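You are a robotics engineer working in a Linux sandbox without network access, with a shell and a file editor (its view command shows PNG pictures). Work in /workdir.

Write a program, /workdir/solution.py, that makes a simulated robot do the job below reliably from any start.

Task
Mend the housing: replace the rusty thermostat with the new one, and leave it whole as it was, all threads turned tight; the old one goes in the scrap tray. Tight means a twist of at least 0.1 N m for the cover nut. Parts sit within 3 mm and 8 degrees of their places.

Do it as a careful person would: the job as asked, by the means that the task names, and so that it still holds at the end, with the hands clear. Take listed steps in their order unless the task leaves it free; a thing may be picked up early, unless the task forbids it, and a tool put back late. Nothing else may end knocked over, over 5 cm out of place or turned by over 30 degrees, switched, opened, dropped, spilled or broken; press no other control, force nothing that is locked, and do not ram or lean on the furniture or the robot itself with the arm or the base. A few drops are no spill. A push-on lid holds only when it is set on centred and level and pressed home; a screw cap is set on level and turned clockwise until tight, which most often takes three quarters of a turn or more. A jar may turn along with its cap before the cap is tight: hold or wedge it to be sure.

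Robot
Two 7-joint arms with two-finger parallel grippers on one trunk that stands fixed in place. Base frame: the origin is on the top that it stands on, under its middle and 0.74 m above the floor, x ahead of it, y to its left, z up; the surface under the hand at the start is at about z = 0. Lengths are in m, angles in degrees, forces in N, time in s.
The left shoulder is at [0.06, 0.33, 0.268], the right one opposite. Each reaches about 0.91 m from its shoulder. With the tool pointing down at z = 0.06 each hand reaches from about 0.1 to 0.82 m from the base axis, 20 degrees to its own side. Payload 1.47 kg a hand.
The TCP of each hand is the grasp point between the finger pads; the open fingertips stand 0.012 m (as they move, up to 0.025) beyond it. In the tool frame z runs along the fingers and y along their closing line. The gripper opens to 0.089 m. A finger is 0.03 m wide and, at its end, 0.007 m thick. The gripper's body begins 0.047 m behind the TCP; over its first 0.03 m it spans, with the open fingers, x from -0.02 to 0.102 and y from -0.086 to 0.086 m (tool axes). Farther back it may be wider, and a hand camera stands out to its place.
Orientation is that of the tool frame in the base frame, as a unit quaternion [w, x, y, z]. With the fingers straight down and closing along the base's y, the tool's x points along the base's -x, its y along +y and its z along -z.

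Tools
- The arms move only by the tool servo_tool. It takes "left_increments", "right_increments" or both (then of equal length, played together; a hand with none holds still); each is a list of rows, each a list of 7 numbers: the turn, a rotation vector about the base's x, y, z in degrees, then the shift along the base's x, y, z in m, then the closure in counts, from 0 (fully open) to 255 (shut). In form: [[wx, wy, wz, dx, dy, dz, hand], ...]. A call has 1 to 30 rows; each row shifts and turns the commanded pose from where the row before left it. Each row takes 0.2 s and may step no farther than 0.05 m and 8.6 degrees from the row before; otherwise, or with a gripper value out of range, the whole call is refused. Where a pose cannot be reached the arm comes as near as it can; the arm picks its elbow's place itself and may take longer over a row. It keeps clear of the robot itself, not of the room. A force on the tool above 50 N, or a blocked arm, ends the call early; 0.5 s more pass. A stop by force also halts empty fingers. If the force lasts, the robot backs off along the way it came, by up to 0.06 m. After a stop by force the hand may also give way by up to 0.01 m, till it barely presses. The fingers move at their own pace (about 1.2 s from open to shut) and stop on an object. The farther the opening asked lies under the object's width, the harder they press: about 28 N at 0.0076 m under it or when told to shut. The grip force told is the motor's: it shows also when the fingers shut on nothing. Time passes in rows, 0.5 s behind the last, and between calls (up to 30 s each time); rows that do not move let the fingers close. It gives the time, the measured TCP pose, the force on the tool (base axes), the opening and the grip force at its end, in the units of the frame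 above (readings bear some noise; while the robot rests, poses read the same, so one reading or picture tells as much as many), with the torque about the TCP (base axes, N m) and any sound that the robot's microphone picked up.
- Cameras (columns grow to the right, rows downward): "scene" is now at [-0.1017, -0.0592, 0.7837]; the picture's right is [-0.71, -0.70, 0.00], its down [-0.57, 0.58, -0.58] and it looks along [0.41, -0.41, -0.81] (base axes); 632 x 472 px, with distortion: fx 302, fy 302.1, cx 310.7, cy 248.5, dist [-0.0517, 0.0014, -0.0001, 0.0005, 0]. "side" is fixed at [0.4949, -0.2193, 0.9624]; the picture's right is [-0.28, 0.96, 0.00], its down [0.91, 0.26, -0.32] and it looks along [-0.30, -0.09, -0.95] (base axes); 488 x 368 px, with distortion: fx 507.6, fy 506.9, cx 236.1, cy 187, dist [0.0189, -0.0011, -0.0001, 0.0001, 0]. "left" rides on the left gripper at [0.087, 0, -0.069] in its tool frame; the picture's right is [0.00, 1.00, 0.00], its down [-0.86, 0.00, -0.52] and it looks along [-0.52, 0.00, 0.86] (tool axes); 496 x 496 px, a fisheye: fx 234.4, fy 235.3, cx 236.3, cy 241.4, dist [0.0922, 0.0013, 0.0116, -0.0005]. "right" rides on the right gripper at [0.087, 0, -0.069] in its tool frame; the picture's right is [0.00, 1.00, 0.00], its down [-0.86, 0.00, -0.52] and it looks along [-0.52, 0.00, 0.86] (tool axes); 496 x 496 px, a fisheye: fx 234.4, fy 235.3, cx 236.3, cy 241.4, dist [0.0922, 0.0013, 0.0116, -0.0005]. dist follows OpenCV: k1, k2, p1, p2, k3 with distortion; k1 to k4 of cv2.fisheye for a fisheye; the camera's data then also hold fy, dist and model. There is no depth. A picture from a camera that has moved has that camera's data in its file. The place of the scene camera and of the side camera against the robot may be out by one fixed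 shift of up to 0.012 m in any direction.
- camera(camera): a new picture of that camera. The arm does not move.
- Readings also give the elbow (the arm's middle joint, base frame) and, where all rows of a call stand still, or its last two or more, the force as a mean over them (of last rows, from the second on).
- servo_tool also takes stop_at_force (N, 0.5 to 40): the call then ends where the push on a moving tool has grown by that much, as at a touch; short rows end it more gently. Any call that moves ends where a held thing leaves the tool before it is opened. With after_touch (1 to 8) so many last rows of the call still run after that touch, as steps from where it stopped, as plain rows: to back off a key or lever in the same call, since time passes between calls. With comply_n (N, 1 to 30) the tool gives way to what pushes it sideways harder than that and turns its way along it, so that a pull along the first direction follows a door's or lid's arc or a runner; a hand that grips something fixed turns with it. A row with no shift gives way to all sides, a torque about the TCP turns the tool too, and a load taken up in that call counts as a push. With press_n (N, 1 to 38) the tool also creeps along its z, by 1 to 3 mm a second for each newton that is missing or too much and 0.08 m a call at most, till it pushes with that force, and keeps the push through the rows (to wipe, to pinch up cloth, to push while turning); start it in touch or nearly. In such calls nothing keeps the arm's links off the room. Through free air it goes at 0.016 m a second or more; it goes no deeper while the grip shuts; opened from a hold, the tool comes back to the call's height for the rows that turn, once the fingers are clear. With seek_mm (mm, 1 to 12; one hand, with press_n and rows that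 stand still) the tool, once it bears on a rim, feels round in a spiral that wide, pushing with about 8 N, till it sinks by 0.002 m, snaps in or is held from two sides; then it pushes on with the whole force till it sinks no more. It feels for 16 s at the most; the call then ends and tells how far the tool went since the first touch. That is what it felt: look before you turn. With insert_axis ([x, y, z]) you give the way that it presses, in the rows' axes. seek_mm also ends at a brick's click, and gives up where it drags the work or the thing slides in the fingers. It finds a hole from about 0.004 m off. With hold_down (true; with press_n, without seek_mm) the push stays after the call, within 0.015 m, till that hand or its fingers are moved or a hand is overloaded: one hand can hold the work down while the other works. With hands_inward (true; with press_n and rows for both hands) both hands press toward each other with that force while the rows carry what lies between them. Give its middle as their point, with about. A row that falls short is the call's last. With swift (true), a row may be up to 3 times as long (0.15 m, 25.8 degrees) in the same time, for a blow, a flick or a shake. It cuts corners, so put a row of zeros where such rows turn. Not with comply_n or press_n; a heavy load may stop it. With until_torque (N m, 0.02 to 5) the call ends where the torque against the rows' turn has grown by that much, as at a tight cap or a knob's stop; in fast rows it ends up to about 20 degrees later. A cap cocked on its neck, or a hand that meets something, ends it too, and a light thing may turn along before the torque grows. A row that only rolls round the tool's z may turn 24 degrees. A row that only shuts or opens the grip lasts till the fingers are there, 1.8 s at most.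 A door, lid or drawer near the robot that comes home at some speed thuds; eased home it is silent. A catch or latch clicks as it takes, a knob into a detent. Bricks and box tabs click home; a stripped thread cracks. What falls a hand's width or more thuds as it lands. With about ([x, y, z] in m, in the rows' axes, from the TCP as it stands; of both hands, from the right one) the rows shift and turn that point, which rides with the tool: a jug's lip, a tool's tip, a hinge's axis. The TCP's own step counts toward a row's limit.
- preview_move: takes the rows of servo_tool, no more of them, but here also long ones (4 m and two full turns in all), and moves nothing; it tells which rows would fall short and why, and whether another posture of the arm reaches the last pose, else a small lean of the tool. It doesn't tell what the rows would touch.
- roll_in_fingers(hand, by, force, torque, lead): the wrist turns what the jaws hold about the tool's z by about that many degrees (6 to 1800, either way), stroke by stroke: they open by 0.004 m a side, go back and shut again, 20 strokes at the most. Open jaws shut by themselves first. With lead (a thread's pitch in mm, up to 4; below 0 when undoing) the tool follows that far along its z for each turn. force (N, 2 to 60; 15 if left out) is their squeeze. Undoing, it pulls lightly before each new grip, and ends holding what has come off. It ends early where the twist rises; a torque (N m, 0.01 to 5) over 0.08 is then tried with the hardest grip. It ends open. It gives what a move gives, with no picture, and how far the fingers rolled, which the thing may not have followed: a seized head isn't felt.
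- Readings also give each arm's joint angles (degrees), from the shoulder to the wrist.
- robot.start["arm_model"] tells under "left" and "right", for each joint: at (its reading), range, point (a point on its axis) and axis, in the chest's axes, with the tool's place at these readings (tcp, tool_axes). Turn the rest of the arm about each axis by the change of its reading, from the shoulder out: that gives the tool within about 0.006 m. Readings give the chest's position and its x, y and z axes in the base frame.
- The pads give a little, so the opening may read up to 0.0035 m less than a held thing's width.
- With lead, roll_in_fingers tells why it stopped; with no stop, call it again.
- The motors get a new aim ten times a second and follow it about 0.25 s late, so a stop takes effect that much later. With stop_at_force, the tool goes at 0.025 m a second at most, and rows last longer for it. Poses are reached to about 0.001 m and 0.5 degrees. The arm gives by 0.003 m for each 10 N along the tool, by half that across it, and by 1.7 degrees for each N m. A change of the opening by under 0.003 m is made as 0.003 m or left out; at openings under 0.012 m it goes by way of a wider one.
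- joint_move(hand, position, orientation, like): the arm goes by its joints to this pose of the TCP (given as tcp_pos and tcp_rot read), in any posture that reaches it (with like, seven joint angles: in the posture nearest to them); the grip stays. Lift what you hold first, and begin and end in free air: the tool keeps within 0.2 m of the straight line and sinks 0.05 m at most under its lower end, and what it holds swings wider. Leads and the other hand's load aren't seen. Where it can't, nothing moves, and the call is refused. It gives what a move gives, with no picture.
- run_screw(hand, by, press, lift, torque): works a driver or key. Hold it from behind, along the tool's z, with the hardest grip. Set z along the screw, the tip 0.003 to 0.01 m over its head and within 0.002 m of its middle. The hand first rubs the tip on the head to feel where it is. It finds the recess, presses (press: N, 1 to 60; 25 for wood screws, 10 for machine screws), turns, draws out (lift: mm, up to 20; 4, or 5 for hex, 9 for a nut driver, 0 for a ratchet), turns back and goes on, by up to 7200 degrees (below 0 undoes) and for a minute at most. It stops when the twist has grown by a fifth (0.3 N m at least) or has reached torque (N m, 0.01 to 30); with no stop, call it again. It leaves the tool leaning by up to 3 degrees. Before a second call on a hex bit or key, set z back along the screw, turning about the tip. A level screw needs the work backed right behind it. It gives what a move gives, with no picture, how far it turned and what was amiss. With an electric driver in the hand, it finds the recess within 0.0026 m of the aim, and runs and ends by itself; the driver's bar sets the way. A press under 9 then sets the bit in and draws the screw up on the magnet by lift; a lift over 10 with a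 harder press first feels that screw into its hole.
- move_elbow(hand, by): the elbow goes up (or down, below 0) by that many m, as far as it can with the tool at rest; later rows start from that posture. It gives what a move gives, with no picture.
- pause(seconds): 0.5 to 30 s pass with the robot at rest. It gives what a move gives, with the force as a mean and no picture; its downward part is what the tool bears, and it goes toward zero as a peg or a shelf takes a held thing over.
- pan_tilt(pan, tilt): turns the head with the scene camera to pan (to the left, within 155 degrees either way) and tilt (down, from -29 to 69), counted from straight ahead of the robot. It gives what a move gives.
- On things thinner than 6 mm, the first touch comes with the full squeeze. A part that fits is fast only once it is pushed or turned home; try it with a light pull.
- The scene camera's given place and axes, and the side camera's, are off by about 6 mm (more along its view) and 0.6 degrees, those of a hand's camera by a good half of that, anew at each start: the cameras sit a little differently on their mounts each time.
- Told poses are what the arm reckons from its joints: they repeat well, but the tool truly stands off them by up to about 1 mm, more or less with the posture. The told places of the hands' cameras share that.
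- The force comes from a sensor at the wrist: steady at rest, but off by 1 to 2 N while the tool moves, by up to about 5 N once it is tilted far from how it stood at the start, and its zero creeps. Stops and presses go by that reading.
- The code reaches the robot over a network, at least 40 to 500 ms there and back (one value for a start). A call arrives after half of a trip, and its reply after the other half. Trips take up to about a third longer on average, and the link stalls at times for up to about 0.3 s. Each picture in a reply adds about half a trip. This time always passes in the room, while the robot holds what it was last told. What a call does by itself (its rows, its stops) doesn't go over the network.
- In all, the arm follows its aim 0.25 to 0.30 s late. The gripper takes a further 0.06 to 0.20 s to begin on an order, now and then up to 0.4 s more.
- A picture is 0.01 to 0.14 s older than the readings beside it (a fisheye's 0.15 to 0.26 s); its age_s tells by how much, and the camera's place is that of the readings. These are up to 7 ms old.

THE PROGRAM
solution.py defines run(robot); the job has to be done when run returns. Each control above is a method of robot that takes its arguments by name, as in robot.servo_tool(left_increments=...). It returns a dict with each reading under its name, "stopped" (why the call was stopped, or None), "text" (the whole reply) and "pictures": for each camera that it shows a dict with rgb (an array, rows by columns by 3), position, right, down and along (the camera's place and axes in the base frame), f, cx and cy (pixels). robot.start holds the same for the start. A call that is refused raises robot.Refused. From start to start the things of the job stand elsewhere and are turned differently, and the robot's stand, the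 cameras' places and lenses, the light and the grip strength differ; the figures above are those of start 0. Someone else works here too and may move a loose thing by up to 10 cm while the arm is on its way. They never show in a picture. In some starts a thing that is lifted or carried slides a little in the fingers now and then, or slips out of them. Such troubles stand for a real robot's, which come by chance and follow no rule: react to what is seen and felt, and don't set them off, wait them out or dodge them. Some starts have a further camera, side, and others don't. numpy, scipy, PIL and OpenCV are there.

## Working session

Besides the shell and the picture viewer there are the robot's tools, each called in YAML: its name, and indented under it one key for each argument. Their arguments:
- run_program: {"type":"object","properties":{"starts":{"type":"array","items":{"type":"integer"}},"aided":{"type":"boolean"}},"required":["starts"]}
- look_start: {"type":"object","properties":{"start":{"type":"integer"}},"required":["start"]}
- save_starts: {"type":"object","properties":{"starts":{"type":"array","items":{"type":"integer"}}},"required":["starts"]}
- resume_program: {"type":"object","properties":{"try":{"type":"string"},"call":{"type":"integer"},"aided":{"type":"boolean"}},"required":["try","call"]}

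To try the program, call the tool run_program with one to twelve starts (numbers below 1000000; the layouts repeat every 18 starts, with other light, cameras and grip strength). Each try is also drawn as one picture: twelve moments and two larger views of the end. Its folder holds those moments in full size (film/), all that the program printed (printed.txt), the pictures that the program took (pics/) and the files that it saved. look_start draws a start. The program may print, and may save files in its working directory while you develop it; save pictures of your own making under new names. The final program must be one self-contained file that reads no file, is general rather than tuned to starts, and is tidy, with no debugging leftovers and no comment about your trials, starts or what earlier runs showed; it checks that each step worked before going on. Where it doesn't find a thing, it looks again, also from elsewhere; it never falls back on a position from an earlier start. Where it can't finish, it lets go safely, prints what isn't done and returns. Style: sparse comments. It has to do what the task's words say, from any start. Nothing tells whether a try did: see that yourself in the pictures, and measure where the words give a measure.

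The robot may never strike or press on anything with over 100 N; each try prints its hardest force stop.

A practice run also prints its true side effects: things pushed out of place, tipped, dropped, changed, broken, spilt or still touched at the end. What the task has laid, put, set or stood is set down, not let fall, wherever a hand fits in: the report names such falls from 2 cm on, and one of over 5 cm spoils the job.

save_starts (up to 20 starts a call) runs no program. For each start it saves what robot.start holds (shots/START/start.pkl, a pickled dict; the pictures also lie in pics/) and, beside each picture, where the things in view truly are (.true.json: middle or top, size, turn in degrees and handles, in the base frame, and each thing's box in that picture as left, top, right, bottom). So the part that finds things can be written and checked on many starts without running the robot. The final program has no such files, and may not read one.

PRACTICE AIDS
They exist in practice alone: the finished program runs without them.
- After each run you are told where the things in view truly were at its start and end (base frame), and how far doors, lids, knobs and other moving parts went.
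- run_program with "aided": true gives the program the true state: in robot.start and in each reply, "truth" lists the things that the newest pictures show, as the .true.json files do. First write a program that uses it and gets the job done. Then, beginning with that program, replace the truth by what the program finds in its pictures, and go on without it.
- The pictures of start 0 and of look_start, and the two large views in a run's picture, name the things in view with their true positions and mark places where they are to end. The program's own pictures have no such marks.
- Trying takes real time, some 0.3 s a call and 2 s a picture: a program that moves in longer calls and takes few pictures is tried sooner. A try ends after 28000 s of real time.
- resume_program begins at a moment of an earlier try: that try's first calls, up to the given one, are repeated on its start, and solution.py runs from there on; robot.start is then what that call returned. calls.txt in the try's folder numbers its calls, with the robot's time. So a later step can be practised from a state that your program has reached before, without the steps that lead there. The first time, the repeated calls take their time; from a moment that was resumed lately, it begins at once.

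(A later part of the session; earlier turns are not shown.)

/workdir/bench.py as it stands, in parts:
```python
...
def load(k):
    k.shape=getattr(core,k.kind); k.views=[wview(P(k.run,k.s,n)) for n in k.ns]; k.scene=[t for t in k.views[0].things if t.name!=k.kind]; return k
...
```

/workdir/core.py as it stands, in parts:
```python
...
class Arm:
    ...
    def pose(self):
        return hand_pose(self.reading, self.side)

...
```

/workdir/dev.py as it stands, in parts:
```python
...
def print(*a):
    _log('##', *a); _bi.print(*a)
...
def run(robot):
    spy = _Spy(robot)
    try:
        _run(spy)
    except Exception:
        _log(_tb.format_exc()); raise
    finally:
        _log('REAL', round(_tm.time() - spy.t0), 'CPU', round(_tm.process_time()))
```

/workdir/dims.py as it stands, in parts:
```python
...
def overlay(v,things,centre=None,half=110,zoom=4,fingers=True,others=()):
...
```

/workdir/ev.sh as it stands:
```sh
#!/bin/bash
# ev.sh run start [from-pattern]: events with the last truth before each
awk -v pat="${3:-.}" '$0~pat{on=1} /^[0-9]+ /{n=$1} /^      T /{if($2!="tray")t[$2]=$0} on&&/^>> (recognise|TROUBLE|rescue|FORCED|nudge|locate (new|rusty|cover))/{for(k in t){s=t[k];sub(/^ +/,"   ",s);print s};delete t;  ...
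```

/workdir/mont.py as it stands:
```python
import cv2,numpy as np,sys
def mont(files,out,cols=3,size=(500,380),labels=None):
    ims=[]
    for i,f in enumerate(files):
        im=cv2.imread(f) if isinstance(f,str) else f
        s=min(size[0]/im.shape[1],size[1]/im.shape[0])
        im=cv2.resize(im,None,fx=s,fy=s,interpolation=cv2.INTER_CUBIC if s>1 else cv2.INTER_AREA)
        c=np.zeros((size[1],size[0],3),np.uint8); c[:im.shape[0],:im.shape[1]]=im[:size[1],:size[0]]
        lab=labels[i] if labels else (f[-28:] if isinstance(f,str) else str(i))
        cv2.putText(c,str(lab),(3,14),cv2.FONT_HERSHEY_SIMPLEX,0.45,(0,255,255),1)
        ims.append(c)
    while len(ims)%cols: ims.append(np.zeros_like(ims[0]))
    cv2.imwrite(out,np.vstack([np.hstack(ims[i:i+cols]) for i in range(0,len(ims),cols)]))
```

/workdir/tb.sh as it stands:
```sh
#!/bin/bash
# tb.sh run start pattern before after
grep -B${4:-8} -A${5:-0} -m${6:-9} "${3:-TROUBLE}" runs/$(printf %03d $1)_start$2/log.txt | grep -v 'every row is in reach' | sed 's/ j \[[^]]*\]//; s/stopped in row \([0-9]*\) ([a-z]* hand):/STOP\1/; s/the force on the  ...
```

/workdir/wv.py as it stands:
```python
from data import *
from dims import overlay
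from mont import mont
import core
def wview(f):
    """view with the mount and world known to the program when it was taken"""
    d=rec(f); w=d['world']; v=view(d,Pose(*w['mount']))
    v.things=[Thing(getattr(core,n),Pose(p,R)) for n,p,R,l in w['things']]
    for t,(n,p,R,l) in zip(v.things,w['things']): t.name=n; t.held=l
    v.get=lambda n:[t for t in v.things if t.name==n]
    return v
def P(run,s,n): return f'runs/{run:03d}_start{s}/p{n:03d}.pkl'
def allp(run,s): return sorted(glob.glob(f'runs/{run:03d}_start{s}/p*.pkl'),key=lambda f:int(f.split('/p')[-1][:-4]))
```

run_program:
  starts: [28,46,124,125,126,127,128,129,130,131,132,133]
  aided: true

```text
start 28: the program did not end by itself; ended at 566 s after 311 calls; force stops 0; side effects: none; picture: runs/024_start28/film.png
truly, at the start (base frame, m): new thermostat middle [0.085, 0.103, 0.024], turned 95.0 degrees; outlet cover middle [0.26, -0.02, 0.093], turned -90.0 degrees; cover nut middle [0.26, 0.028, 0.099], turned -90.0 degrees; cover nut middle [0.26, -0.068, 0.099], turned -90.0 degrees; rusty thermostat middle [0.26, -0.02, 0.057], turned -90.0 degrees; stat scrap top [0.154, -0.164, 0.004], turned -60.0 degrees; thermostat housing leaflet middle [0.448, -0.044, 0.133], turned -101.0 degrees; scrap tray middle [0.154, -0.164, 0.018], turned -60.0 degrees
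truly, at the end (base frame, m): new thermostat middle [0.083, 0.105, 0.024], turned 126.0 degrees; outlet cover middle [0.133, 0.068, 0.025], turned -14.0 degrees; cover nut middle [0.14, -0.002, 0.007], turned -63.0 degrees; cover nut middle [0.05, -0.022, 0.008], turned 102.0 degrees; rusty thermostat middle [0.261, -0.02, 0.057], turned -92.0 degrees; stat scrap top [0.154, -0.164, 0.004], turned -60.0 degrees; thermostat housing leaflet middle [0.448, -0.044, 0.133], turned -101.0 degrees; scrap tray middle [0.154, -0.164, 0.018], turned -60.0 degrees; blue banded camshaft middle [0.319, 0.52, 0.033], turned -90.0 degrees; red banded camshaft middle [0.383, 0.52, 0.033], turned -90.0 degrees; bearing bridge middle [0.257, 0.563, 0.009], turned 0.0 degrees; bearing bridge middle [0.207, 0.563, 0.009], turned 0.0 degrees; flange nut middle [0.257, 0.447, 0.007], turned -90.0 degrees; flange nut middle [0.207, 0.447, 0.007], turned -90.0 degrees; flange nut middle [0.257, 0.401, 0.007], turned -90.0 degrees; flange nut middle [0.207, 0.401, 0.007], turned -90.0 degrees
Trying to take a nut off: forced drop
Trying to take the cover off: forced drop

start 46: the program ran to its end; ended at 2630 s after 1248 calls; force stops 1, the hardest at 56 N; side effects: none; picture: runs/024_start46/film.png
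truly, at the start (base frame, m): new thermostat middle [0.085, 0.103, 0.024], turned 95.0 degrees; outlet cover middle [0.26, -0.02, 0.093], turned -90.0 degrees; cover nut middle [0.26, 0.028, 0.099], turned -90.0 degrees; cover nut middle [0.26, -0.068, 0.099], turned -90.0 degrees; rusty thermostat middle [0.26, -0.02, 0.057], turned -90.0 degrees; stat scrap top [0.154, -0.164, 0.004], turned -60.0 degrees; thermostat housing leaflet middle [0.448, -0.045, 0.133], turned -101.0 degrees; scrap tray middle [0.154, -0.164, 0.018], turned -60.0 degrees
truly, at the end (base frame, m): new thermostat middle [0.26, -0.02, 0.057], turned 92.0 degrees; outlet cover middle [0.404, -0.073, 0.031], turned -106.0 degrees; cover nut middle [0.132, 0.029, 0.007], turned -61.0 degrees; cover nut middle [0.14, -0.03, 0.007], turned 0.0 degrees; rusty thermostat middle [0.155, -0.164, 0.028], turned -90.0 degrees; stat scrap top [0.154, -0.164, 0.004], turned -60.0 degrees; blue banded camshaft middle [0.319, 0.52, 0.033], turned -90.0 degrees; red banded camshaft middle [0.383, 0.52, 0.033], turned -90.0 degrees; bearing bridge middle [0.257, 0.563, 0.009], turned 0.0 degrees; bearing bridge middle [0.207, 0.563, 0.009], turned 0.0 degrees; flange nut middle [0.257, 0.447, 0.007], turned -90.0 degrees; flange nut middle [0.207, 0.447, 0.007], turned -90.0 degrees; flange nut middle [0.257, 0.401, 0.007], turned -90.0 degrees; flange nut middle [0.207, 0.401, 0.007], turned -90.0 degrees
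Trying to take the cover off: forced drop
Trying to find the cover: stopped in row 24 (left hand): the force on the tool passed its limit at 56 N (the readings are from after the stop); the commanded pose is now the measured one
Trying to put the rusty thermostat in the scrap tray: forced drop
Trying to seat the new thermostat: forced drop
Trying to put the cover back on: the cover is not where it was
Trying to put the cover back on: the fingers met something at the cover
Trying to put the cover back on: the cover did not come up
Trying to put the cover back on: the fingers met something at the cover
Trying to put the cover back on: the cover did not come up
Trying to put the cover back on: the fingers met something at the cover
Trying to put the cover back on: the cover did not come up
Stopped: could not find the cover
Not done: find the cover; put the cover back on; put a nut back on and turn it tight; put a nut back on and turn it tight

start 124: the program ran to its end; ended at 1825 s after 923 calls; force stops 0; side effects: none; picture: runs/024_start124/film.png
truly, at the start (base frame, m): new thermostat middle [0.273, 0.091, 0.025], turned -96.0 degrees; outlet cover middle [0.26, -0.02, 0.093], turned -90.0 degrees; cover nut middle [0.26, 0.028, 0.099], turned -90.0 degrees; cover nut middle [0.26, -0.068, 0.099], turned -90.0 degrees; stat scrap top [0.134, -0.134, 0.004], turned -98.0 degrees; thermostat housing leaflet middle [0.47, 0.008, 0.133], turned -107.0 degrees; scrap tray middle [0.134, -0.134, 0.018], turned -98.0 degrees; flange nut middle [0.257, 0.401, 0.007], turned -90.0 degrees; flange nut middle [0.207, 0.401, 0.007], turned -90.0 degrees; flange nut middle [0.257, 0.447, 0.007], turned -90.0 degrees
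truly, at the end (base frame, m): new thermostat middle [0.26, -0.02, 0.057], turned -102.0 degrees; outlet cover middle [0.261, -0.02, 0.093], turned -90.0 degrees; cover nut middle [0.26, 0.028, 0.099], turned 81.0 degrees; cover nut middle [0.26, -0.068, 0.099], turned 83.0 degrees; rusty thermostat middle [0.136, -0.135, 0.028], turned -38.0 degrees; stat scrap top [0.134, -0.134, 0.004], turned -98.0 degrees; blue banded camshaft middle [0.319, 0.52, 0.033], turned -90.0 degrees; red banded camshaft middle [0.383, 0.52, 0.033], turned -90.0 degrees; bearing bridge middle [0.257, 0.563, 0.009], turned 0.0 degrees; bearing bridge middle [0.207, 0.563, 0.009], turned 0.0 degrees; flange nut middle [0.257, 0.447, 0.007], turned -90.0 degrees; flange nut middle [0.207, 0.447, 0.007], turned -90.0 degrees; flange nut middle [0.257, 0.401, 0.007], turned -90.0 degrees; flange nut middle [0.207, 0.401, 0.007], turned -90.0 degrees
Trying to take the cover off: forced drop
Trying to seat the new thermostat: forced drop
Trying to put the cover back on: forced drop
Trying to put a nut back on and turn it tight: the nut does not come tight
Trying to put a nut back on and turn it tight: the nut does not come tight
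The thermostat is replaced and the housing is closed tight.

start 125: the program ran to its end; ended at 897 s after 672 calls; force stops 0; side effects: none; picture: runs/024_start125/film.png
truly, at the start (base frame, m): new thermostat middle [0.346, 0.059, 0.024], turned -95.0 degrees; outlet cover middle [0.26, -0.02, 0.093], turned -90.0 degrees; cover nut middle [0.26, 0.028, 0.099], turned -90.0 degrees; cover nut middle [0.26, -0.068, 0.099], turned -90.0 degrees; rusty thermostat middle [0.26, -0.02, 0.057], turned -90.0 degrees; stat scrap top [0.149, -0.172, 0.004], turned -60.0 degrees; thermostat housing leaflet middle [0.529, -0.111, 0.133], turned -82.0 degrees; scrap tray middle [0.149, -0.172, 0.018], turned -60.0 degrees
truly, at the end (base frame, m): new thermostat middle [0.346, 0.059, 0.024], turned -95.0 degrees; outlet cover middle [0.379, -0.104, 0.025], turned -69.0 degrees; cover nut middle [0.381, -0.06, 0.007], turned -30.0 degrees; cover nut middle [0.351, -0.151, 0.007], turned 0.0 degrees; rusty thermostat middle [0.148, -0.172, 0.028], turned -30.0 degrees; stat scrap top [0.149, -0.172, 0.004], turned -60.0 degrees; scrap tray middle [0.149, -0.172, 0.018], turned -60.0 degrees; thermostat housing leaflet middle [0.565, -0.109, 0.133], turned -87.0 degrees
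Trying to take the cover off: forced drop
Trying to put the rusty thermostat in the scrap tray: the rusty thermostat did not come up
Trying to put the rusty thermostat in the scrap tray: forced drop
Trying to put the rusty thermostat in the scrap tray: the left hand finds no way
Trying to find the rusty thermostat: the left hand finds no way
Trying to put the rusty thermostat in the scrap tray: the left hand finds no way
Trying to find the rusty thermostat: the left hand finds no way
Stopped: could not find the rusty thermostat
Stopped: the left hand finds no way
Not done: find the rusty thermostat; put the rusty thermostat in the scrap tray; seat the new thermostat; put the cover back on; put a nut back on and turn it tight; put a nut back on and turn it tight

start 126: the program ran to its end; ended at 2062 s after 1181 calls; force stops 0; side effects: none; picture: runs/024_start126/film.png
truly, at the start (base frame, m): new thermostat middle [0.278, -0.062, 0.024], turned 173.0 degrees; outlet cover middle [0.26, -0.32, 0.093], turned -90.0 degrees; cover nut middle [0.26, -0.272, 0.099], turned -90.0 degrees; cover nut middle [0.26, -0.368, 0.099], turned -90.0 degrees; stat scrap top [0.188, -0.544, 0.004], turned -98.0 degrees; scrap tray middle [0.188, -0.544, 0.018], turned -98.0 degrees; thermostat housing leaflet middle [0.512, -0.252, 0.133], turned -76.0 degrees; flange nut middle [0.257, 0.101, 0.007], turned -90.0 degrees; flange nut middle [0.207, 0.101, 0.007], turned -90.0 degrees; flange nut middle [0.257, 0.147, 0.007], turned -90.0 degrees; flange nut middle [0.207, 0.147, 0.007], turned -90.0 degrees; blue banded camshaft middle [0.319, 0.22, 0.033], turned -90.0 degrees; red banded camshaft middle [0.383, 0.22, 0.033], turned -90.0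 degrees
truly, at the end (base frame, m): new thermostat middle [0.261, -0.32, 0.057], turned 89.0 degrees; outlet cover middle [0.261, -0.32, 0.093], turned -90.0 degrees; cover nut middle [0.393, -0.338, 0.007], turned -45.0 degrees; cover nut middle [0.304, -0.371, 0.016], turned -110.0 degrees; rusty thermostat middle [0.187, -0.546, 0.028], turned 22.0 degrees; stat scrap top [0.188, -0.538, 0.004], turned -98.0 degrees; scrap tray middle [0.188, -0.538, 0.018], turned -98.0 degrees
Trying to take the cover off: forced drop
Trying to put the rusty thermostat in the scrap tray: forced drop
Trying to seat the new thermostat: forced drop
Trying to put the cover back on: forced drop
Trying to put a nut back on and turn it tight: forced drop
Trying to put a nut back on and turn it tight: no hand can get at the nut
Trying to put a nut back on and turn it tight: no hand can get at the nut
Trying to put a nut back on and turn it tight: no hand can get at the nut
Trying to put a nut back on and turn it tight: no hand can get at the nut
Trying to put a nut back on and turn it tight: no hand can get at the nut
Trying to put a nut back on and turn it tight: no hand can get at the nut
Trying to put a nut back on and turn it tight: no hand can get at the nut
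Trying to put a nut back on and turn it tight: no hand can get at the nut
Trying to put a nut back on and turn it tight: no hand can get at the nut
Trying to put a nut back on and turn it tight: no hand can get at the nut
Trying to put a nut back on and turn it tight: no hand can get at the nut
Stopped: could not put a nut back on and turn it tight
Not done: put a nut back on and turn it tight; put a nut back on and turn it tight

start 127: the program ran to its end; ended at 701 s after 447 calls; force stops 0; side effects: none; picture: runs/024_start127/film.png
truly, at the start (base frame, m): new thermostat middle [0.329, 0.091, 0.025], turned 167.0 degrees; outlet cover middle [0.26, -0.02, 0.093], turned -90.0 degrees; cover nut middle [0.26, 0.028, 0.099], turned -90.0 degrees; cover nut middle [0.26, -0.068, 0.099], turned -90.0 degrees; stat scrap top [0.209, -0.229, 0.004], turned -92.0 degrees; thermostat housing leaflet middle [0.497, 0.053, 0.133], turned -84.0 degrees; scrap tray middle [0.209, -0.229, 0.018], turned -92.0 degrees; flange nut middle [0.257, 0.401, 0.007], turned -90.0 degrees
truly, at the end (base frame, m): new thermostat middle [0.329, 0.091, 0.025], turned 167.0 degrees; outlet cover middle [0.377, -0.239, 0.038], turned -51.0 degrees; cover nut middle [0.14, 0.0, 0.007], turned -60.0 degrees; cover nut middle [0.387, -0.213, 0.007], turned 146.0 degrees; rusty thermostat middle [0.26, -0.02, 0.057], turned -90.0 degrees; stat scrap top [0.209, -0.229, 0.004], turned -92.0 degrees; blue banded camshaft middle [0.319, 0.52, 0.033], turned -90.0 degrees; red banded camshaft middle [0.383, 0.52, 0.033], turned -90.0 degrees; bearing bridge middle [0.257, 0.563, 0.009], turned 0.0 degrees; bearing bridge middle [0.207, 0.563, 0.009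], turned 0.0 degrees; flange nut middle [0.257, 0.447, 0.007], turned -90.0 degrees; flange nut middle [0.207, 0.447, 0.007], turned -90.0 degrees; flange nut middle [0.257, 0.401, 0.007], turned -90.0 degrees; flange nut middle [0.207, 0.401, 0.007], turned -90.0 degrees
Trying to take the cover off: forced drop
Trying to take the cover off: the cover did not go into its place
Trying to set the cover down: the cover did not go into its place
Trying to set the cover down: the cover did not go into its place
Trying to set the cover down: the cover did not go into its place
Trying to set the cover down: the cover did not go into its place
Trying to set the cover down: the cover did not go into its place
Trying to set the cover down: the cover did not go into its place
Trying to set the cover down: the cover did not go into its place
Trying to set the cover down: the cover did not go into its place
Trying to set the cover down: the cover did not go into its place
Trying to set the cover down: the cover did not go into its place
Trying to set the cover down: the cover did not go into its place
Trying to set the cover down: the cover did not go into its place
Stopped: could not set the cover down
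Not done: put the rusty thermostat in the scrap tray; seat the new thermostat; put the cover back on; put a nut back on and turn it tight; put a nut back on and turn it tight

start 128: the program ran to its end; ended at 2391 s after 1158 calls; force stops 0; side effects: none; picture: runs/024_start128/film.png
truly, at the start (base frame, m): new thermostat middle [0.304, 0.069, 0.032], turned 137.0 degrees; outlet cover middle [0.26, -0.02, 0.093], turned -90.0 degrees; cover nut middle [0.26, 0.028, 0.099], turned -90.0 degrees; cover nut middle [0.26, -0.068, 0.099], turned -90.0 degrees; rusty thermostat middle [0.26, -0.02, 0.057], turned -90.0 degrees; stat scrap top [0.193, -0.219, 0.004], turned -63.0 degrees; thermostat housing leaflet middle [0.52, -0.107, 0.133], turned -70.0 degrees; scrap tray middle [0.193, -0.219, 0.018], turned -63.0 degrees
truly, at the end (base frame, m): new thermostat middle [0.26, -0.02, 0.057], turned -90.0 degrees; outlet cover middle [0.26, -0.02, 0.093], turned -90.0 degrees; cover nut middle [0.26, 0.028, 0.099], turned 81.0 degrees; cover nut middle [0.26, -0.068, 0.099], turned -97.0 degrees; rusty thermostat middle [0.196, -0.221, 0.028], turned 119.0 degrees; stat scrap top [0.195, -0.222, 0.004], turned -61.0 degrees; blue banded camshaft middle [0.319, 0.52, 0.033], turned -90.0 degrees; red banded camshaft middle [0.383, 0.52, 0.033], turned -90.0 degrees; bearing bridge middle [0.257, 0.563, 0.009], turned 0.0 degrees; bearing bridge middle [0.207, 0.563, 0.009], turned 0.0 degrees; flange nut middle [0.257, 0.447, 0.007], turned -90.0 degrees; flange nut middle [0.207, 0.447, 0.007], turned -90.0 degrees; flange nut middle [0.257, 0.401, 0.007], turned -90.0 degrees; flange nut middle [0.207, 0.401, 0.007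], turned -90.0 degrees
Trying to take the cover off: forced drop
Trying to put the rusty thermostat in the scrap tray: forced drop
Trying to put the rusty thermostat in the scrap tray: the scrap tray is nowhere to be seen
Trying to seat the new thermostat: forced drop
Trying to put a nut back on and turn it tight: the nut is not where it was
Trying to put a nut back on and turn it tight: no hand can get at the nut
Trying to put a nut back on and turn it tight: no hand can get at the nut
Trying to put a nut back on and turn it tight: no hand can get at the nut
Trying to put a nut back on and turn it tight: no hand can get at the nut
Trying to put a nut back on and turn it tight: forced drop
The thermostat is replaced and the housing is closed tight.

start 129: the program ran to its end; ended at 1650 s after 849 calls; force stops 0; side effects: none; picture: runs/024_start129/film.png
truly, at the start (base frame, m): new thermostat middle [0.16, -0.114, 0.024], turned -55.0 degrees; outlet cover middle [0.26, -0.02, 0.093], turned -90.0 degrees; cover nut middle [0.26, 0.028, 0.099], turned -90.0 degrees; cover nut middle [0.26, -0.068, 0.099], turned -90.0 degrees; rusty thermostat middle [0.26, -0.02, 0.057], turned -90.0 degrees; stat scrap top [0.316, -0.254, 0.004], turned -83.0 degrees; scrap tray middle [0.316, -0.254, 0.018], turned -83.0 degrees; thermostat housing leaflet middle [0.55, 0.035, 0.133], turned -79.0 degrees
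truly, at the end (base frame, m): new thermostat middle [0.26, -0.02, 0.057], turned 90.0 degrees; outlet cover middle [0.26, -0.02, 0.093], turned -90.0 degrees; cover nut middle [0.26, 0.028, 0.099], turned 80.0 degrees; cover nut middle [0.26, -0.068, 0.099], turned -157.0 degrees; rusty thermostat middle [0.316, -0.253, 0.028], turned -83.0 degrees; stat scrap top [0.316, -0.254, 0.004], turned -83.0 degrees; blue banded camshaft middle [0.319, 0.52, 0.033], turned -90.0 degrees; red banded camshaft middle [0.383, 0.52, 0.033], turned -90.0 degrees; bearing bridge middle [0.257, 0.563, 0.009], turned 0.0 degrees; bearing bridge middle [0.207, 0.563, 0.009], turned 0.0 degrees; flange nut middle [0.257, 0.447, 0.007], turned -90.0 degrees; flange nut middle [0.207, 0.447, 0.007], turned -90.0 degrees; flange nut middle [0.257, 0.401, 0.007], turned -90.0 degrees; flange nut middle [0.207, 0.401, 0.007], turned -90.0 degrees
Trying to take a nut off: forced drop
Trying to seat the new thermostat: forced drop
Trying to put the cover back on: forced drop
Trying to put a nut back on and turn it tight: forced drop
The thermostat is replaced and the housing is closed tight.

start 130: the program ran to its end; ended at 1299 s after 713 calls; force stops 0; side effects: none; picture: runs/024_start130/film.png
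truly, at the start (base frame, m): new thermostat middle [0.356, -0.112, 0.024], turned 65.0 degrees; outlet cover middle [0.26, -0.02, 0.093], turned -90.0 degrees; cover nut middle [0.26, 0.028, 0.099], turned -90.0 degrees; cover nut middle [0.26, -0.068, 0.099], turned -90.0 degrees; rusty thermostat middle [0.26, -0.02, 0.057], turned -90.0 degrees; stat scrap top [0.131, -0.089, 0.004], turned -97.0 degrees; thermostat housing leaflet middle [0.563, 0.074, 0.133], turned -86.0 degrees; scrap tray middle [0.131, -0.089, 0.018], turned -97.0 degrees
truly, at the end (base frame, m): new thermostat middle [0.26, -0.02, 0.057], turned 90.0 degrees; outlet cover middle [0.26, -0.02, 0.093], turned -90.0 degrees; cover nut middle [0.26, 0.028, 0.099], turned -3.0 degrees; cover nut middle [0.26, -0.068, 0.099], turned -34.0 degrees; rusty thermostat middle [0.132, -0.089, 0.028], turned -38.0 degrees; stat scrap top [0.131, -0.089, 0.004], turned -97.0 degrees; blue banded camshaft middle [0.319, 0.52, 0.033], turned -90.0 degrees; red banded camshaft middle [0.383, 0.52, 0.033], turned -90.0 degrees; bearing bridge middle [0.257, 0.563, 0.009], turned 0.0 degrees; bearing bridge middle [0.207, 0.563, 0.009], turned 0.0 degrees; flange nut middle [0.257, 0.447, 0.007], turned -90.0 degrees; flange nut middle [0.207, 0.447, 0.007], turned -90.0 degrees; flange nut middle [0.257, 0.401, 0.007], turned -90.0 degrees; flange nut middle [0.207, 0.401, 0.007], turned -90.0 degrees
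Trying to take the cover off: forced drop
Trying to seat the new thermostat: forced drop
Trying to put the cover back on: forced drop
Trying to put a nut back on and turn it tight: the nut does not come tight
The thermostat is replaced and the housing is closed tight.

start 131: the program ran to its end; ended at 1332 s after 1246 calls; force stops 0; side effects: none; picture: runs/024_start131/film.png
truly, at the start (base frame, m): new thermostat middle [0.368, 0.217, 0.024], turned -55.0 degrees; outlet cover middle [0.26, -0.02, 0.093], turned -90.0 degrees; cover nut middle [0.26, 0.028, 0.099], turned -90.0 degrees; cover nut middle [0.26, -0.068, 0.099], turned -90.0 degrees; rusty thermostat middle [0.26, -0.02, 0.057], turned -90.0 degrees; stat scrap top [0.221, -0.253, 0.004], turned -88.0 degrees; thermostat housing leaflet middle [0.552, -0.132, 0.133], turned -87.0 degrees; scrap tray middle [0.221, -0.253, 0.018], turned -88.0 degrees
truly, at the end (base frame, m): new thermostat middle [0.261, -0.02, 0.057], turned -89.0 degrees; outlet cover middle [0.387, -0.088, 0.025], turned -39.0 degrees; cover nut middle [0.34, -0.05, 0.007], turned -38.0 degrees; cover nut middle [0.326, -0.188, 0.007], turned 78.0 degrees; rusty thermostat middle [0.221, -0.252, 0.028], turned -58.0 degrees; stat scrap top [0.221, -0.253, 0.004], turned -88.0 degrees; scrap tray middle [0.221, -0.253, 0.018], turned -88.0 degrees; thermostat housing leaflet middle [0.552, -0.132, 0.133], turned -87.0 degrees
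Trying to take the cover off: forced drop
Trying to put the rusty thermostat in the scrap tray: forced drop
Trying to put the rusty thermostat in the scrap tray: no hand can get at the rusty thermostat
Trying to put the rusty thermostat in the scrap tray: the rusty thermostat did not go into its place
Trying to seat the new thermostat: the fingers did not get hold of the new thermostat
Trying to seat the new thermostat: forced drop
Trying to seat the new thermostat: the new thermostat did not come up
Trying to seat the new thermostat: the right hand fell short
Trying to put the cover back on: the cover is not where it was
Trying to find the cover: the left hand finds no way
Trying to find the cover: the left hand finds no way
Trying to find the cover: the left hand finds no way
Stopped: could not find the cover
Stopped: the left hand finds no way
Not done: find the cover; put the cover back on; put a nut back on and turn it tight; put a nut back on and turn it tight

start 132: the program ran to its end; ended at 1949 s after 946 calls; force stops 0; side effects: none; picture: runs/024_start132/film.png
truly, at the start (base frame, m): new thermostat middle [0.187, 0.172, 0.025], turned 99.0 degrees; outlet cover middle [0.26, -0.02, 0.093], turned -90.0 degrees; cover nut middle [0.26, 0.028, 0.099], turned -90.0 degrees; cover nut middle [0.26, -0.068, 0.099], turned -90.0 degrees; rusty thermostat middle [0.26, -0.02, 0.057], turned -90.0 degrees; stat scrap top [0.128, -0.111, 0.004], turned -64.0 degrees; thermostat housing leaflet middle [0.495, -0.036, 0.133], turned -95.0 degrees; flange nut middle [0.257, 0.401, 0.007], turned -90.0 degrees; scrap tray middle [0.128, -0.111, 0.018], turned -64.0 degrees; flange nut middle [0.207, 0.401, 0.007], turned -90.0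 degrees; flange nut middle [0.257, 0.447, 0.007], turned -90.0 degrees
truly, at the end (base frame, m): new thermostat middle [0.26, -0.019, 0.057], turned 90.0 degrees; outlet cover middle [0.26, -0.02, 0.093], turned -90.0 degrees; cover nut middle [0.144, 0.029, 0.007], turned -61.0 degrees; cover nut middle [0.3, -0.113, 0.015], turned 76.0 degrees; rusty thermostat middle [0.12, -0.115, 0.028], turned 61.0 degrees; stat scrap top [0.115, -0.116, 0.004], turned -54.0 degrees; blue banded camshaft middle [0.319, 0.52, 0.033], turned -90.0 degrees; red banded camshaft middle [0.383, 0.52, 0.033], turned -90.0 degrees; bearing bridge middle [0.257, 0.563, 0.009], turned 0.0 degrees; bearing bridge middle [0.207, 0.563, 0.009], turned 0.0 degrees; flange nut middle [0.257, 0.447, 0.007], turned -90.0 degrees; flange nut middle [0.257, 0.401, 0.007], turned -90.0 degrees; flange nut middle [0.207, 0.401, 0.007], turned -90.0 degrees
Trying to take the cover off: forced drop
Trying to put the rusty thermostat in the scrap tray: forced drop
Trying to seat the new thermostat: forced drop
Trying to seat the new thermostat: the fingers met something at the new thermostat
Trying to put a nut back on and turn it tight: forced drop
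Trying to put a nut back on and turn it tight: no hand can get at the nut
Trying to put a nut back on and turn it tight: no hand can get at the nut
Trying to put a nut back on and turn it tight: no hand can get at the nut
Trying to put a nut back on and turn it tight: no hand can get at the nut
Trying to put a nut back on and turn it tight: no hand can get at the nut
Trying to put a nut back on and turn it tight: no hand can get at the nut
Trying to put a nut back on and turn it tight: no hand can get at the nut
Trying to put a nut back on and turn it tight: no hand can get at the nut
Trying to put a nut back on and turn it tight: no hand can get at the nut
Trying to put a nut back on and turn it tight: no hand can get at the nut
Trying to put a nut back on and turn it tight: no hand can get at the nut
Stopped: could not put a nut back on and turn it tight
Not done: put a nut back on and turn it tight; put a nut back on and turn it tight

start 133: the program ran to its end; ended at 2613 s after 1519 calls; force stops 0; side effects: none; picture: runs/024_start133/film.png
truly, at the start (base frame, m): new thermostat middle [0.341, 0.035, 0.024], turned -23.0 degrees; outlet cover middle [0.26, -0.02, 0.093], turned -90.0 degrees; cover nut middle [0.26, 0.028, 0.099], turned -90.0 degrees; cover nut middle [0.26, -0.068, 0.099], turned -90.0 degrees; rusty thermostat middle [0.26, -0.02, 0.057], turned -90.0 degrees; stat scrap top [0.124, -0.16, 0.004], turned -85.0 degrees; thermostat housing leaflet middle [0.509, 0.075, 0.133], turned -95.0 degrees; scrap tray middle [0.124, -0.16, 0.018], turned -85.0 degrees
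truly, at the end (base frame, m): new thermostat middle [0.26, -0.02, 0.057], turned 91.0 degrees; outlet cover middle [0.26, -0.019, 0.093], turned -90.0 degrees; cover nut middle [0.26, 0.028, 0.099], turned 80.0 degrees; cover nut middle [0.26, -0.068, 0.099], turned -96.0 degrees; rusty thermostat middle [0.098, -0.126, 0.026], turned -62.0 degrees; stat scrap top [0.12, -0.157, 0.004], turned -84.0 degrees; blue banded camshaft middle [0.319, 0.52, 0.033], turned -90.0 degrees; red banded camshaft middle [0.383, 0.52, 0.033], turned -90.0 degrees; bearing bridge middle [0.257, 0.563, 0.009], turned 0.0 degrees; bearing bridge middle [0.207, 0.563, 0.009], turned 0.0 degrees; flange nut middle [0.257, 0.447, 0.007], turned -90.0 degrees; flange nut middle [0.207, 0.447, 0.007], turned -90.0 degrees; flange nut middle [0.257, 0.401, 0.007], turned -90.0 degrees; flange nut middle [0.207, 0.401, 0.007], turned -90.0 degrees
Trying to take the cover off: forced drop
Trying to put the rusty thermostat in the scrap tray: forced drop
Trying to put the rusty thermostat in the scrap tray: no hand can get at the rusty thermostat
Trying to put the rusty thermostat in the scrap tray: no hand can get at the rusty thermostat
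Trying to seat the new thermostat: forced drop
Trying to seat the new thermostat: the new thermostat did not come up
Trying to put the cover back on: forced drop
Trying to put the cover back on: the cover did not come up
Trying to put a nut back on and turn it tight: the nut is not where it was
Trying to put a nut back on and turn it tight: stopped in row 13 (right hand): the held thing left the tool; the commanded pose is now the measured one
Trying to put a nut back on and turn it tight: the nut did not come up
Trying to put a nut back on and turn it tight: the nut did not go into its place
The thermostat is replaced and the housing is closed tight.
```

```bash
cd /workdir; tail -n 5 runs/024_start28/log.txt | cut -c1-200; tail -n 5 runs/024_start28/printed.txt; tail -n 30 tmp/surv.txt | cut -c1-200; dmesg 2>/dev/null | tail -n 3; cat /sys/fs/cgroup/memory.events /sys/fs/cgroup/memory.max /sys/fs/cgroup/memory.peak 2>/dev/null; grep -h REAL runs/024_*/log.txt | tr '\n' ' '; python3 drift.py 24 | tail -n 1
```

```text
307 servo r n1 g0  t 561.2 [0.1405, 0.0638, 0.1731] yaw -2.1 tilt 0.2 F [-0.1, 0.4, -0.6] Tz 0.01 w 0.0888 0.1 j [42, -11, 35, 136, 8, 53, -106] 
308 preview right every row is in reach
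309 servo r n11 g0  t 564.4 [0.2597, -0.0203, 0.1402] yaw -72.8 tilt 0.2 F [-0.3, 0.4, -0.4] Tz 0.01 w 0.0888 0.0 j [24, -14, 33, 145, 11, 48, -58] 
310 pause r  {'seconds': 0.5} t 565.6 [0.2597, -0.0193, 0.14] yaw -72.6 tilt 0.1 F [-0.1, 0.4, -0.4] Tz 0.01 w 0.0888 0.1 j [24, -14, 33, 145, 10, 47, -58] 
311 camera right
Trying to take a nut off: forced drop
Trying to take the cover off: forced drop
housing rack tray leaflet new
20   18 |  1 83 |  1 92 |  4 96 |  2 79 |  1 81
20   19 |  1 79 |  2 91 |  2 82 |  1 78 |  1 81
20   20 |  1 79 |  2 89 |  2 81 |  2 84 |  1 79
20   21 |  1 84 |  1 95 |  1 82 |  2 80 |  1 79
20   22 |  2 77 |  1 97 |  0 95 |  3 82 |  1 84
20   23 |  0 85 |  0 91 |  0 75 |  0 92 |  0 79
20   24 |  3 76 |  2 89 |  1 86 |  1 75 |  1 81
20   25 |  2 80 |  1 90 |  1 76 |  1 76 |  2 77
20   27 |  0 83 |  0 87 |  0 78 |  1 76 |  0 77
20   31 |  3 59 |  1 89 |  3 74 |  1 85 |  1 74
20   32 |  0 71 |  2 81 |  0 87 |  1 78 |  1 81
20   33 |  1 77 |  1 85 |  0 80 |  1 80 |  1 84
22  100 |  1 74 |  1 92 |  0 84 |  1 73 |  1 89
22  101 |  1 66 |  2 85 |  3 71 |  2 72 |  3 75
22  102 |  1 87 |  0 94 |  1 78 |  0 85 |  1 86
22  103 |  2 76 |  1 87 |  2 76 |  1 84 |  1 75
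22  105 |  4 55 |  1 86 |  0 81 |  0 88 |  1 76
22  106 |  1 74 |  1 86 |  3 85 |  1 77 |  1 70
22  107 |  3 47 |  0 86 |  2 74 |  1 92 |  1 78
22  108 |  4 52 |  1 88 |  3 83 |  2 73 |  2 79
22  109 |  1 78 |  1 90 |  1 85 |  1 78 |  0 80
22   14 |  1 84 |  1 88 |  3 85 |  1 87 |  2 86
22    3 |  1 69 |  1 84 |  1 76 |  6 62 |  1 68
22    8 |  1 88 |  1 90 |  1 88 |  2 92 |  0 86
REAL 2067 CPU 178 REAL 1226 CPU 116 REAL 2311 CPU 310 REAL 942 CPU 57 REAL 2487 CPU 205 REAL 1845 CPU 111 REAL 1615 CPU 113 REAL 1656 CPU 181 REAL 2045 CPU 215 REAL 2835 CPU 298 REAL 3091 CPU 788 427 [-1.25 -1.01 -0.56 -0.09  0.5   1.03  1.44] [0.28 0.66 1.14]
```

```bash
cd /workdir && free -m | head -2; sed -i "s/'CPU', round(_tm.process_time()))/'CPU', round(_tm.process_time()), 'MB', __import__('resource').getrusage(0).ru_maxrss >> 10)/" dev.py; python3 -c "
import resource,core;print(resource.getrusage(0).ru_maxrss>>10)
from wv import *
v=wview(P(24,28,311)); v.colours; v.edge_map
print({k:(x.dtype,x.nbytes>>10) for k,x in {**v.colours,'e':v.edge_map,'s':v.slopes[0],'r':v.rgb}.items()})"; W=260 ./tb.sh 24 46 'TROUBLE.*56 N' 14 3 | grep -v pause
```

```text
               total        used        free      shared  buff/cache   available
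Mem:            3984         373        3295          13         551        3611
91
{'blue': (dtype('float32'), 961), 'red': (dtype('float32'), 961), 'brass': (dtype('float32'), 961), 'rust': (dtype('float32'), 961), 'pale': (dtype('float32'), 961), 'wood': (dtype('float32'), 961), 'e': (dtype('float32'), 7688), 's': (dtype('float32'), 2883), 'r': (dtype('float32'), 2883)}
400 camera left
402 servo l n15 g0  t 748.3 [0.2958, -0.047, 0.411] yaw 122.0 tilt 0.1 F [-0.3, 0.5, 0.3] Tz 0.0 w 0.0889 0.1 
404 camera left
406 servo l n15 g0  t 754.2 [0.2962, -0.0471, 0.4107] yaw 22.0 tilt 0.3 F [-0.3, 0.5, 0.2] Tz 0.0 w 0.0889 0.1 
408 camera left
>> recognise cover [295.48 -45.38 256.21] 15.287 0.0
>> lead [606.  98.  40.] False
409 servo l n1 g0  t 784.1 [0.2962, -0.047, 0.4107] yaw 22.1 tilt 0.3 F [-0.4, 0.3, 0.4] Tz 0.0 w 0.0889 0.2 
411 servo l n24 g0  t 790.9 [0.6129, 0.0875, 0.2421] yaw 156.2 tilt 3.6 F [0.3, 0.3, 6.2] Tz -0.02 w 0.0799 0.1 stops so far: 1, the hardest at 56 N | STOP24 the force on the tool passed its limit at 56 N (the readings are from after the stop); the commanded p
>> TROUBLE STOP24 the force on the tool passed its limit at 56 N (the readings are from after the stop); the commanded pose is now the measured one
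## Trying to find the cover: STOP24 the force on the tool passed its limit at 56 N (the readings are from after the stop); the commanded pose is now the measured one
>> STEP find the cover
```

```bash
cd /workdir && ./ev.sh 24 46 | cut -c1-130 | head -70; python3 - <<'E'
from wv import *
ims=[]
for n in (400,404,408,416):
    try: v=wview(P(24,46,n))
    except Exception as e: print(n,e); continue
    ims.append(overlay(v,v.things,np.array([.45,0,.1]),240,1))
print([(t.name,t.pose.p.round(3),round(t.pose.yaw)) for t in v.things])
cv2.imwrite('tmp/a.png',np.hstack(ims))
E
```

```text
   T nut (0.14, 0.03, 0.007) -60.0 0
   T new (0.085, 0.103, 0.024) 95.0 0
   T old (0.26, -0.02, 0.057) -90.0 0
   T cover (0.26, -0.02, 0.093) -90.0 0
224 locate cover [260.08 -19.76 93. ] yaw 90.228 tilt 0.0 a 0.667
   T cover (0.288, -0.058, 0.27) -93.0 20
235 FORCED cover [295.17 -54.04 291.9 ] 19.986
   T cover (0.404, -0.073, 0.031) -106.0 0
238 TROUBLE forced drop
253 recognise cover [260. -22.69 85.97] 6.344 0.345
291 recognise cover [ 130.69 -266.8 -3.72] 133.671 0.0
291 recognise cover [ 87.27 -220.21 160.95] 139.137 0.496
330 recognise cover [258.09 -19.32 83.84] 1.573 0.449
348 recognise cover [ 65.33 -248.68 98.72] 140.543 0.0
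348 recognise cover [ 81.32 -322.64 -4.82] 147.078 0.0
366 recognise cover [ 73.33 -327.44 -10.14] 143.674 0.0
366 recognise cover [ 109.54 -266.76 113.5 ] 106.523 0.0
382 recognise cover [ -4.67 -24.23 36.33] 151.671 0.385
382 recognise cover [ 5.24 -26.5 40.33] 158.512 0.363
395 recognise cover [296.11 -46.84 262.94] 11.991 0.57
408 recognise cover [295.48 -45.38 256.21] 15.287 0.0
411 TROUBLE stopped in row 24 (left hand): the force on the tool passed its limit at 56 N (the readings are from a
428 recognise cover [260.57 -18.58 84.17] 2.396 0.352
451 recognise cover [ 141.11 -257.9 6.6 ] 132.233 0.0
451 recognise cover [ 56.94 -204.85 160.68] 42.671 0.574
460 locate rusty [260.1 -19.6 57. ] yaw -178.2 tilt 0.0 a 0.673
468 locate rusty [259.58 -19.04 57. ] yaw -179.926 tilt 0.0 a 0.659
   T old (0.26, -0.02, 0.132) -90.0 0
479 FORCED rusty [259.59 -19.13 166.79] 0.102
   T old (0.26, -0.02, 0.057) -104.0 0
482 TROUBLE forced drop
498 recognise rusty [258.75 -20.28 55.2 ] 3.519 0.784
511 recognise rusty [260.13 -19.81 56.84] 1.661 0.79
519 locate rusty [259.66 -19.41 56. ] yaw 166.908 tilt 0.0 a 0.631
   T old (0.155, -0.164, 0.028) -90.0 0
538 locate rusty [ 154.34 -163.25 28. ] yaw -179.449 tilt 0.0 a 0.775
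550 locate new [ 85.12 104.15 24. ] yaw -174.284 tilt 0.0 a 0.753
   T new (0.157, 0.03, 0.133) 94.0 0
561 FORCED new [157.88 30.42 167.6 ] 0.068
   T nut (0.132, 0.029, 0.007) -61.0 0
   T new (0.155, 0.135, 0.024) 86.0 0
564 TROUBLE forced drop
580 recognise new [160.29 33.49 131.03] 2.511 0.0
597 recognise new [155.16 135.14 23.94] 0.628 0.928
605 locate new [155.12 135.18 24. ] yaw 176.425 tilt 0.0 a 0.789
   T new (0.26, -0.02, 0.057) 92.0 0
625 locate new [260.76 -19.62 57. ] yaw -179.078 tilt 0.0 a 0.706
625 locate new [260.76 -19.62 57. ] yaw -179.109 tilt 0.0 a 0.71
633 locate cover [ 56.94 -204.85 160.68] yaw 66.746 tilt 42.671 a 0.146
633 TROUBLE the cover is not where it was
653 recognise cover [253.06 -21.51 89.27] 20.476 0.486
668 recognise cover [ 55.15 -284.92 31.85] 61.995 0.0
668 recognise cover [ 52.48 -307.43 -19.06] 163.473 0.0
681 recognise cover [ 49.32 -351.93 14.28] 44.548 0.0
681 recognise cover [ 29.54 -379.83 46.96] 43.666 0.354
698 recognise cover [-6.4 -7.17 10.89] 160.191 0.0
712 recognise cover [ 56.94 -204.85 160.68] 42.671 0.0
736 recognise cover [ 106.03 -237.45 11.02] 67.67 0.0
736 recognise cover [ 92.34 -190.29 58.77] 46.413 0.0
756 recognise cover [ 83.08 -396.5 -28.88] 131.501 0.0
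756 recognise cover [ 81. -374.19 41.04] 49.029 0.0
769 recognise cover [ 218.45 -652.18 -22.14] 90.718 0.0
769 recognise cover [ 203.18 -663.64 24.22] 114.208 0.0
782 recognise cover [261.79 -22.5 88.36] 8.508 0.313
812 recognise cover [ 74.22 320.05 0.09] 134.923 0.0
812 recognise cover [ 64.41 251.14 167.2 ] 39.952 0.437
852 recognise cover [ 101.48 -203.54 85.19] 75.344 0.0
865 recognise cover [259.87 -19.44 88.41] 1.981 0.422
878 recognise cover [ 81.85 -335.04 -8.5 ] 63.078 0.0
893 recognise cover [ 8.26 -37.3 41.67] 122.554 0.43
416 [Errno 2] No such file or directory: 'runs/024_start46/p416.pkl'
[('HOUSING', array([ 0.26, -0.02,  0.  ]), 90), ('LEAFLET', array([ 0.447, -0.044,  0.   ]), -101), ('TRAY', array([ 0.154, -0.164,  0.   ]), 120), ('RACK', array([0.274, 0.146, 0.   ]), 0), ('COVER', array([ 0.295, -0.055,  0.238]), 86), ('OLD', array([ 0.26 , -0.02 ,  0.033]), -180), ('NUT', array([ 0.14, -0.03,  0.  ]), -150), ('NUT', array([0.141, 0.03 , 0.   ]), -150), ('NEW', array([0.083, 0.105, 0.   ]), 9)]
```

View /workdir/tmp/a.png

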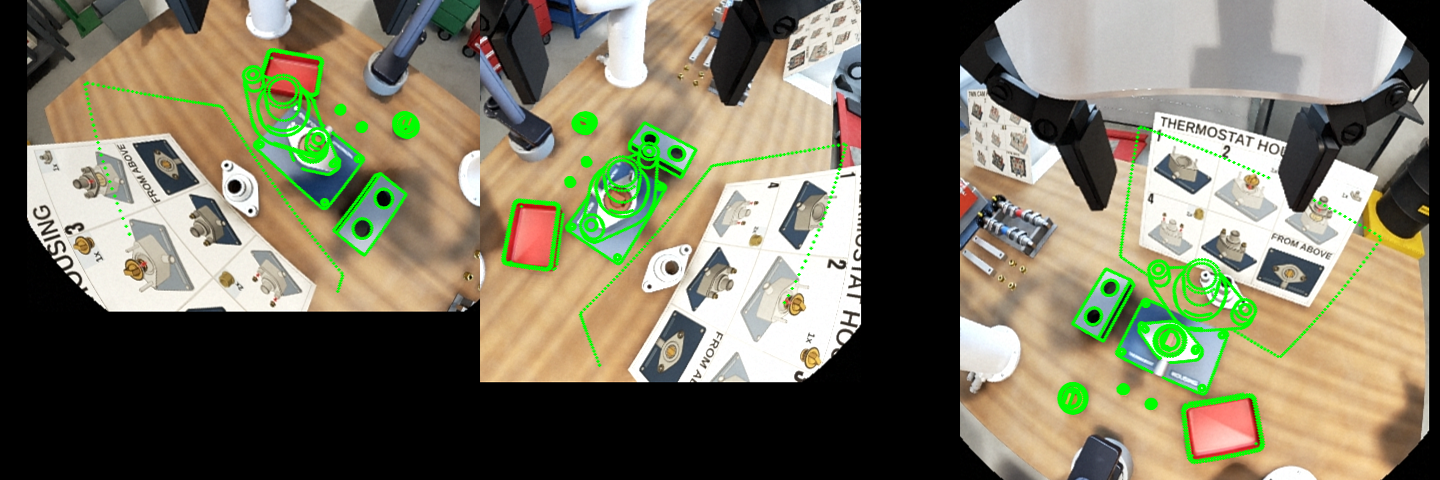

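```bash
cd /workdir && cat > leaf.py <<'E'
import sys,glob,pickle,numpy as np
for run in sys.argv[1:]:
  for d in sorted(glob.glob(f'runs/{int(run):03d}_start*')):
    last={}
    for f in sorted(glob.glob(d+'/p*.pkl'),key=lambda f:int(f.split('/p')[-1][:-4])):
        try: T=pickle.load(open(f,'rb'))['truth'] or []
        except Exception: continue
        for t in T:
            if t['name'] in('thermostat housing leaflet','scrap tray'):
                c=np.array(t['centre']); k=t['name']; n=f.split('/p')[-1][:-4]
                if k in last and abs(c-last[k][0]).max()>.0035: print(d[5:],k[-7:],last[k][1],last[k][0],last[k][2],'->',n,c,t['yaw'])
                last[k]=c,n,t['yaw']
E
python3 leaf.py 13 14 15 16 18 20 22 23 24; grep -B1 FORCED runs/024_start125/log.txt | cut -c1-120
```

```text
020_start22 ap tray 266 [ 0.131 -0.089  0.018] -97.0 -> 276 [ 0.121 -0.087  0.018] -96.0
020_start27 ap tray 320 [ 0.071 -0.155  0.018] -92.0 -> 330 [ 0.039 -0.152  0.018] -89.0
020_start33 leaflet 286 [ 0.487 -0.063  0.133] -75.0 -> 296 [ 0.499 -0.062  0.133] -77.0
023_start110 leaflet 232 [ 0.52  -0.107  0.133] -70.0 -> 246 [ 0.532 -0.106  0.133] -73.0
023_start110 ap tray 428 [ 0.193 -0.219  0.018] -63.0 -> 448 [ 0.187 -0.222  0.018] -63.0
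023_start112 ap tray 291 [ 0.131 -0.089  0.018] -97.0 -> 306 [ 0.11  -0.086  0.018] -91.0
023_start114 leaflet 233 [ 0.495 -0.036  0.133] -95.0 -> 247 [ 0.508 -0.034  0.133] -92.0
023_start114 ap tray 294 [ 0.128 -0.111  0.018] -64.0 -> 309 [ 0.11  -0.121  0.018] -60.0
023_start116 leaflet 233 [ 0.546 -0.128  0.133] -91.0 -> 247 [ 0.55  -0.127  0.133] -90.0
023_start116 ap tray 293 [ 0.151 -0.185  0.018] -116.0 -> 310 [ 0.153 -0.19   0.018] -116.0
023_start119 ap tray 234 [ 0.227 -0.217  0.018] -91.0 -> 248 [ 0.219 -0.217  0.018] -91.0
023_start119 leaflet 294 [0.491 0.009 0.133] -101.0 -> 308 [0.495 0.009 0.133] -101.0
023_start123 leaflet 236 [ 0.487 -0.063  0.133] -75.0 -> 250 [ 0.508 -0.061  0.133] -77.0
023_start123 leaflet 498 [ 0.508 -0.061  0.133] -77.0 -> 512 [ 0.512 -0.061  0.133] -77.0
024_start124 leaflet 488 [0.471 0.008 0.133] -107.0 -> 502 [0.491 0.006 0.133] -103.0
024_start125 leaflet 233 [ 0.529 -0.111  0.133] -82.0 -> 247 [ 0.565 -0.109  0.133] -87.0
024_start126 leaflet 230 [ 0.512 -0.252  0.133] -76.0 -> 244 [ 0.526 -0.249  0.133] -75.0
024_start126 ap tray 397 [ 0.188 -0.544  0.018] -98.0 -> 411 [ 0.185 -0.54   0.018] -98.0
024_start132 leaflet 229 [ 0.495 -0.036  0.133] -95.0 -> 243 [ 0.504 -0.028  0.133] -93.0
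024_start132 ap tray 390 [ 0.13  -0.11   0.018] -65.0 -> 404 [ 0.115 -0.116  0.018] -54.0
024_start133 ap tray 324 [ 0.124 -0.16   0.018] -85.0 -> 342 [ 0.12  -0.157  0.018] -84.0
024_start133 leaflet 622 [0.512 0.076 0.133] -94.0 -> 637 [0.517 0.076 0.133] -93.0
024_start46 leaflet 231 [ 0.448 -0.045  0.133] -101.0 -> 245 [ 0.536 -0.059  0.133] -90.0
024_start46 leaflet 408 [ 0.536 -0.059  0.133] -90.0 -> 418 [ 0.554 -0.05   0.133] -89.0
      T cover (0.289, -0.055, 0.166) -96.0 0
>> FORCED cover [288.19 -54.87 191.58] 0.12
--
339 servo r n1 g255  t 642.4 [0.15, -0.1682, 0.1152] yaw -120.2 tilt 11.9 F [-0.3, 0.9, -1.0] Tz 0.03 w 0.0119 27.1 j [5
>> FORCED rusty thermostat [ 150.11 -167.97  115.09] 11.957
```

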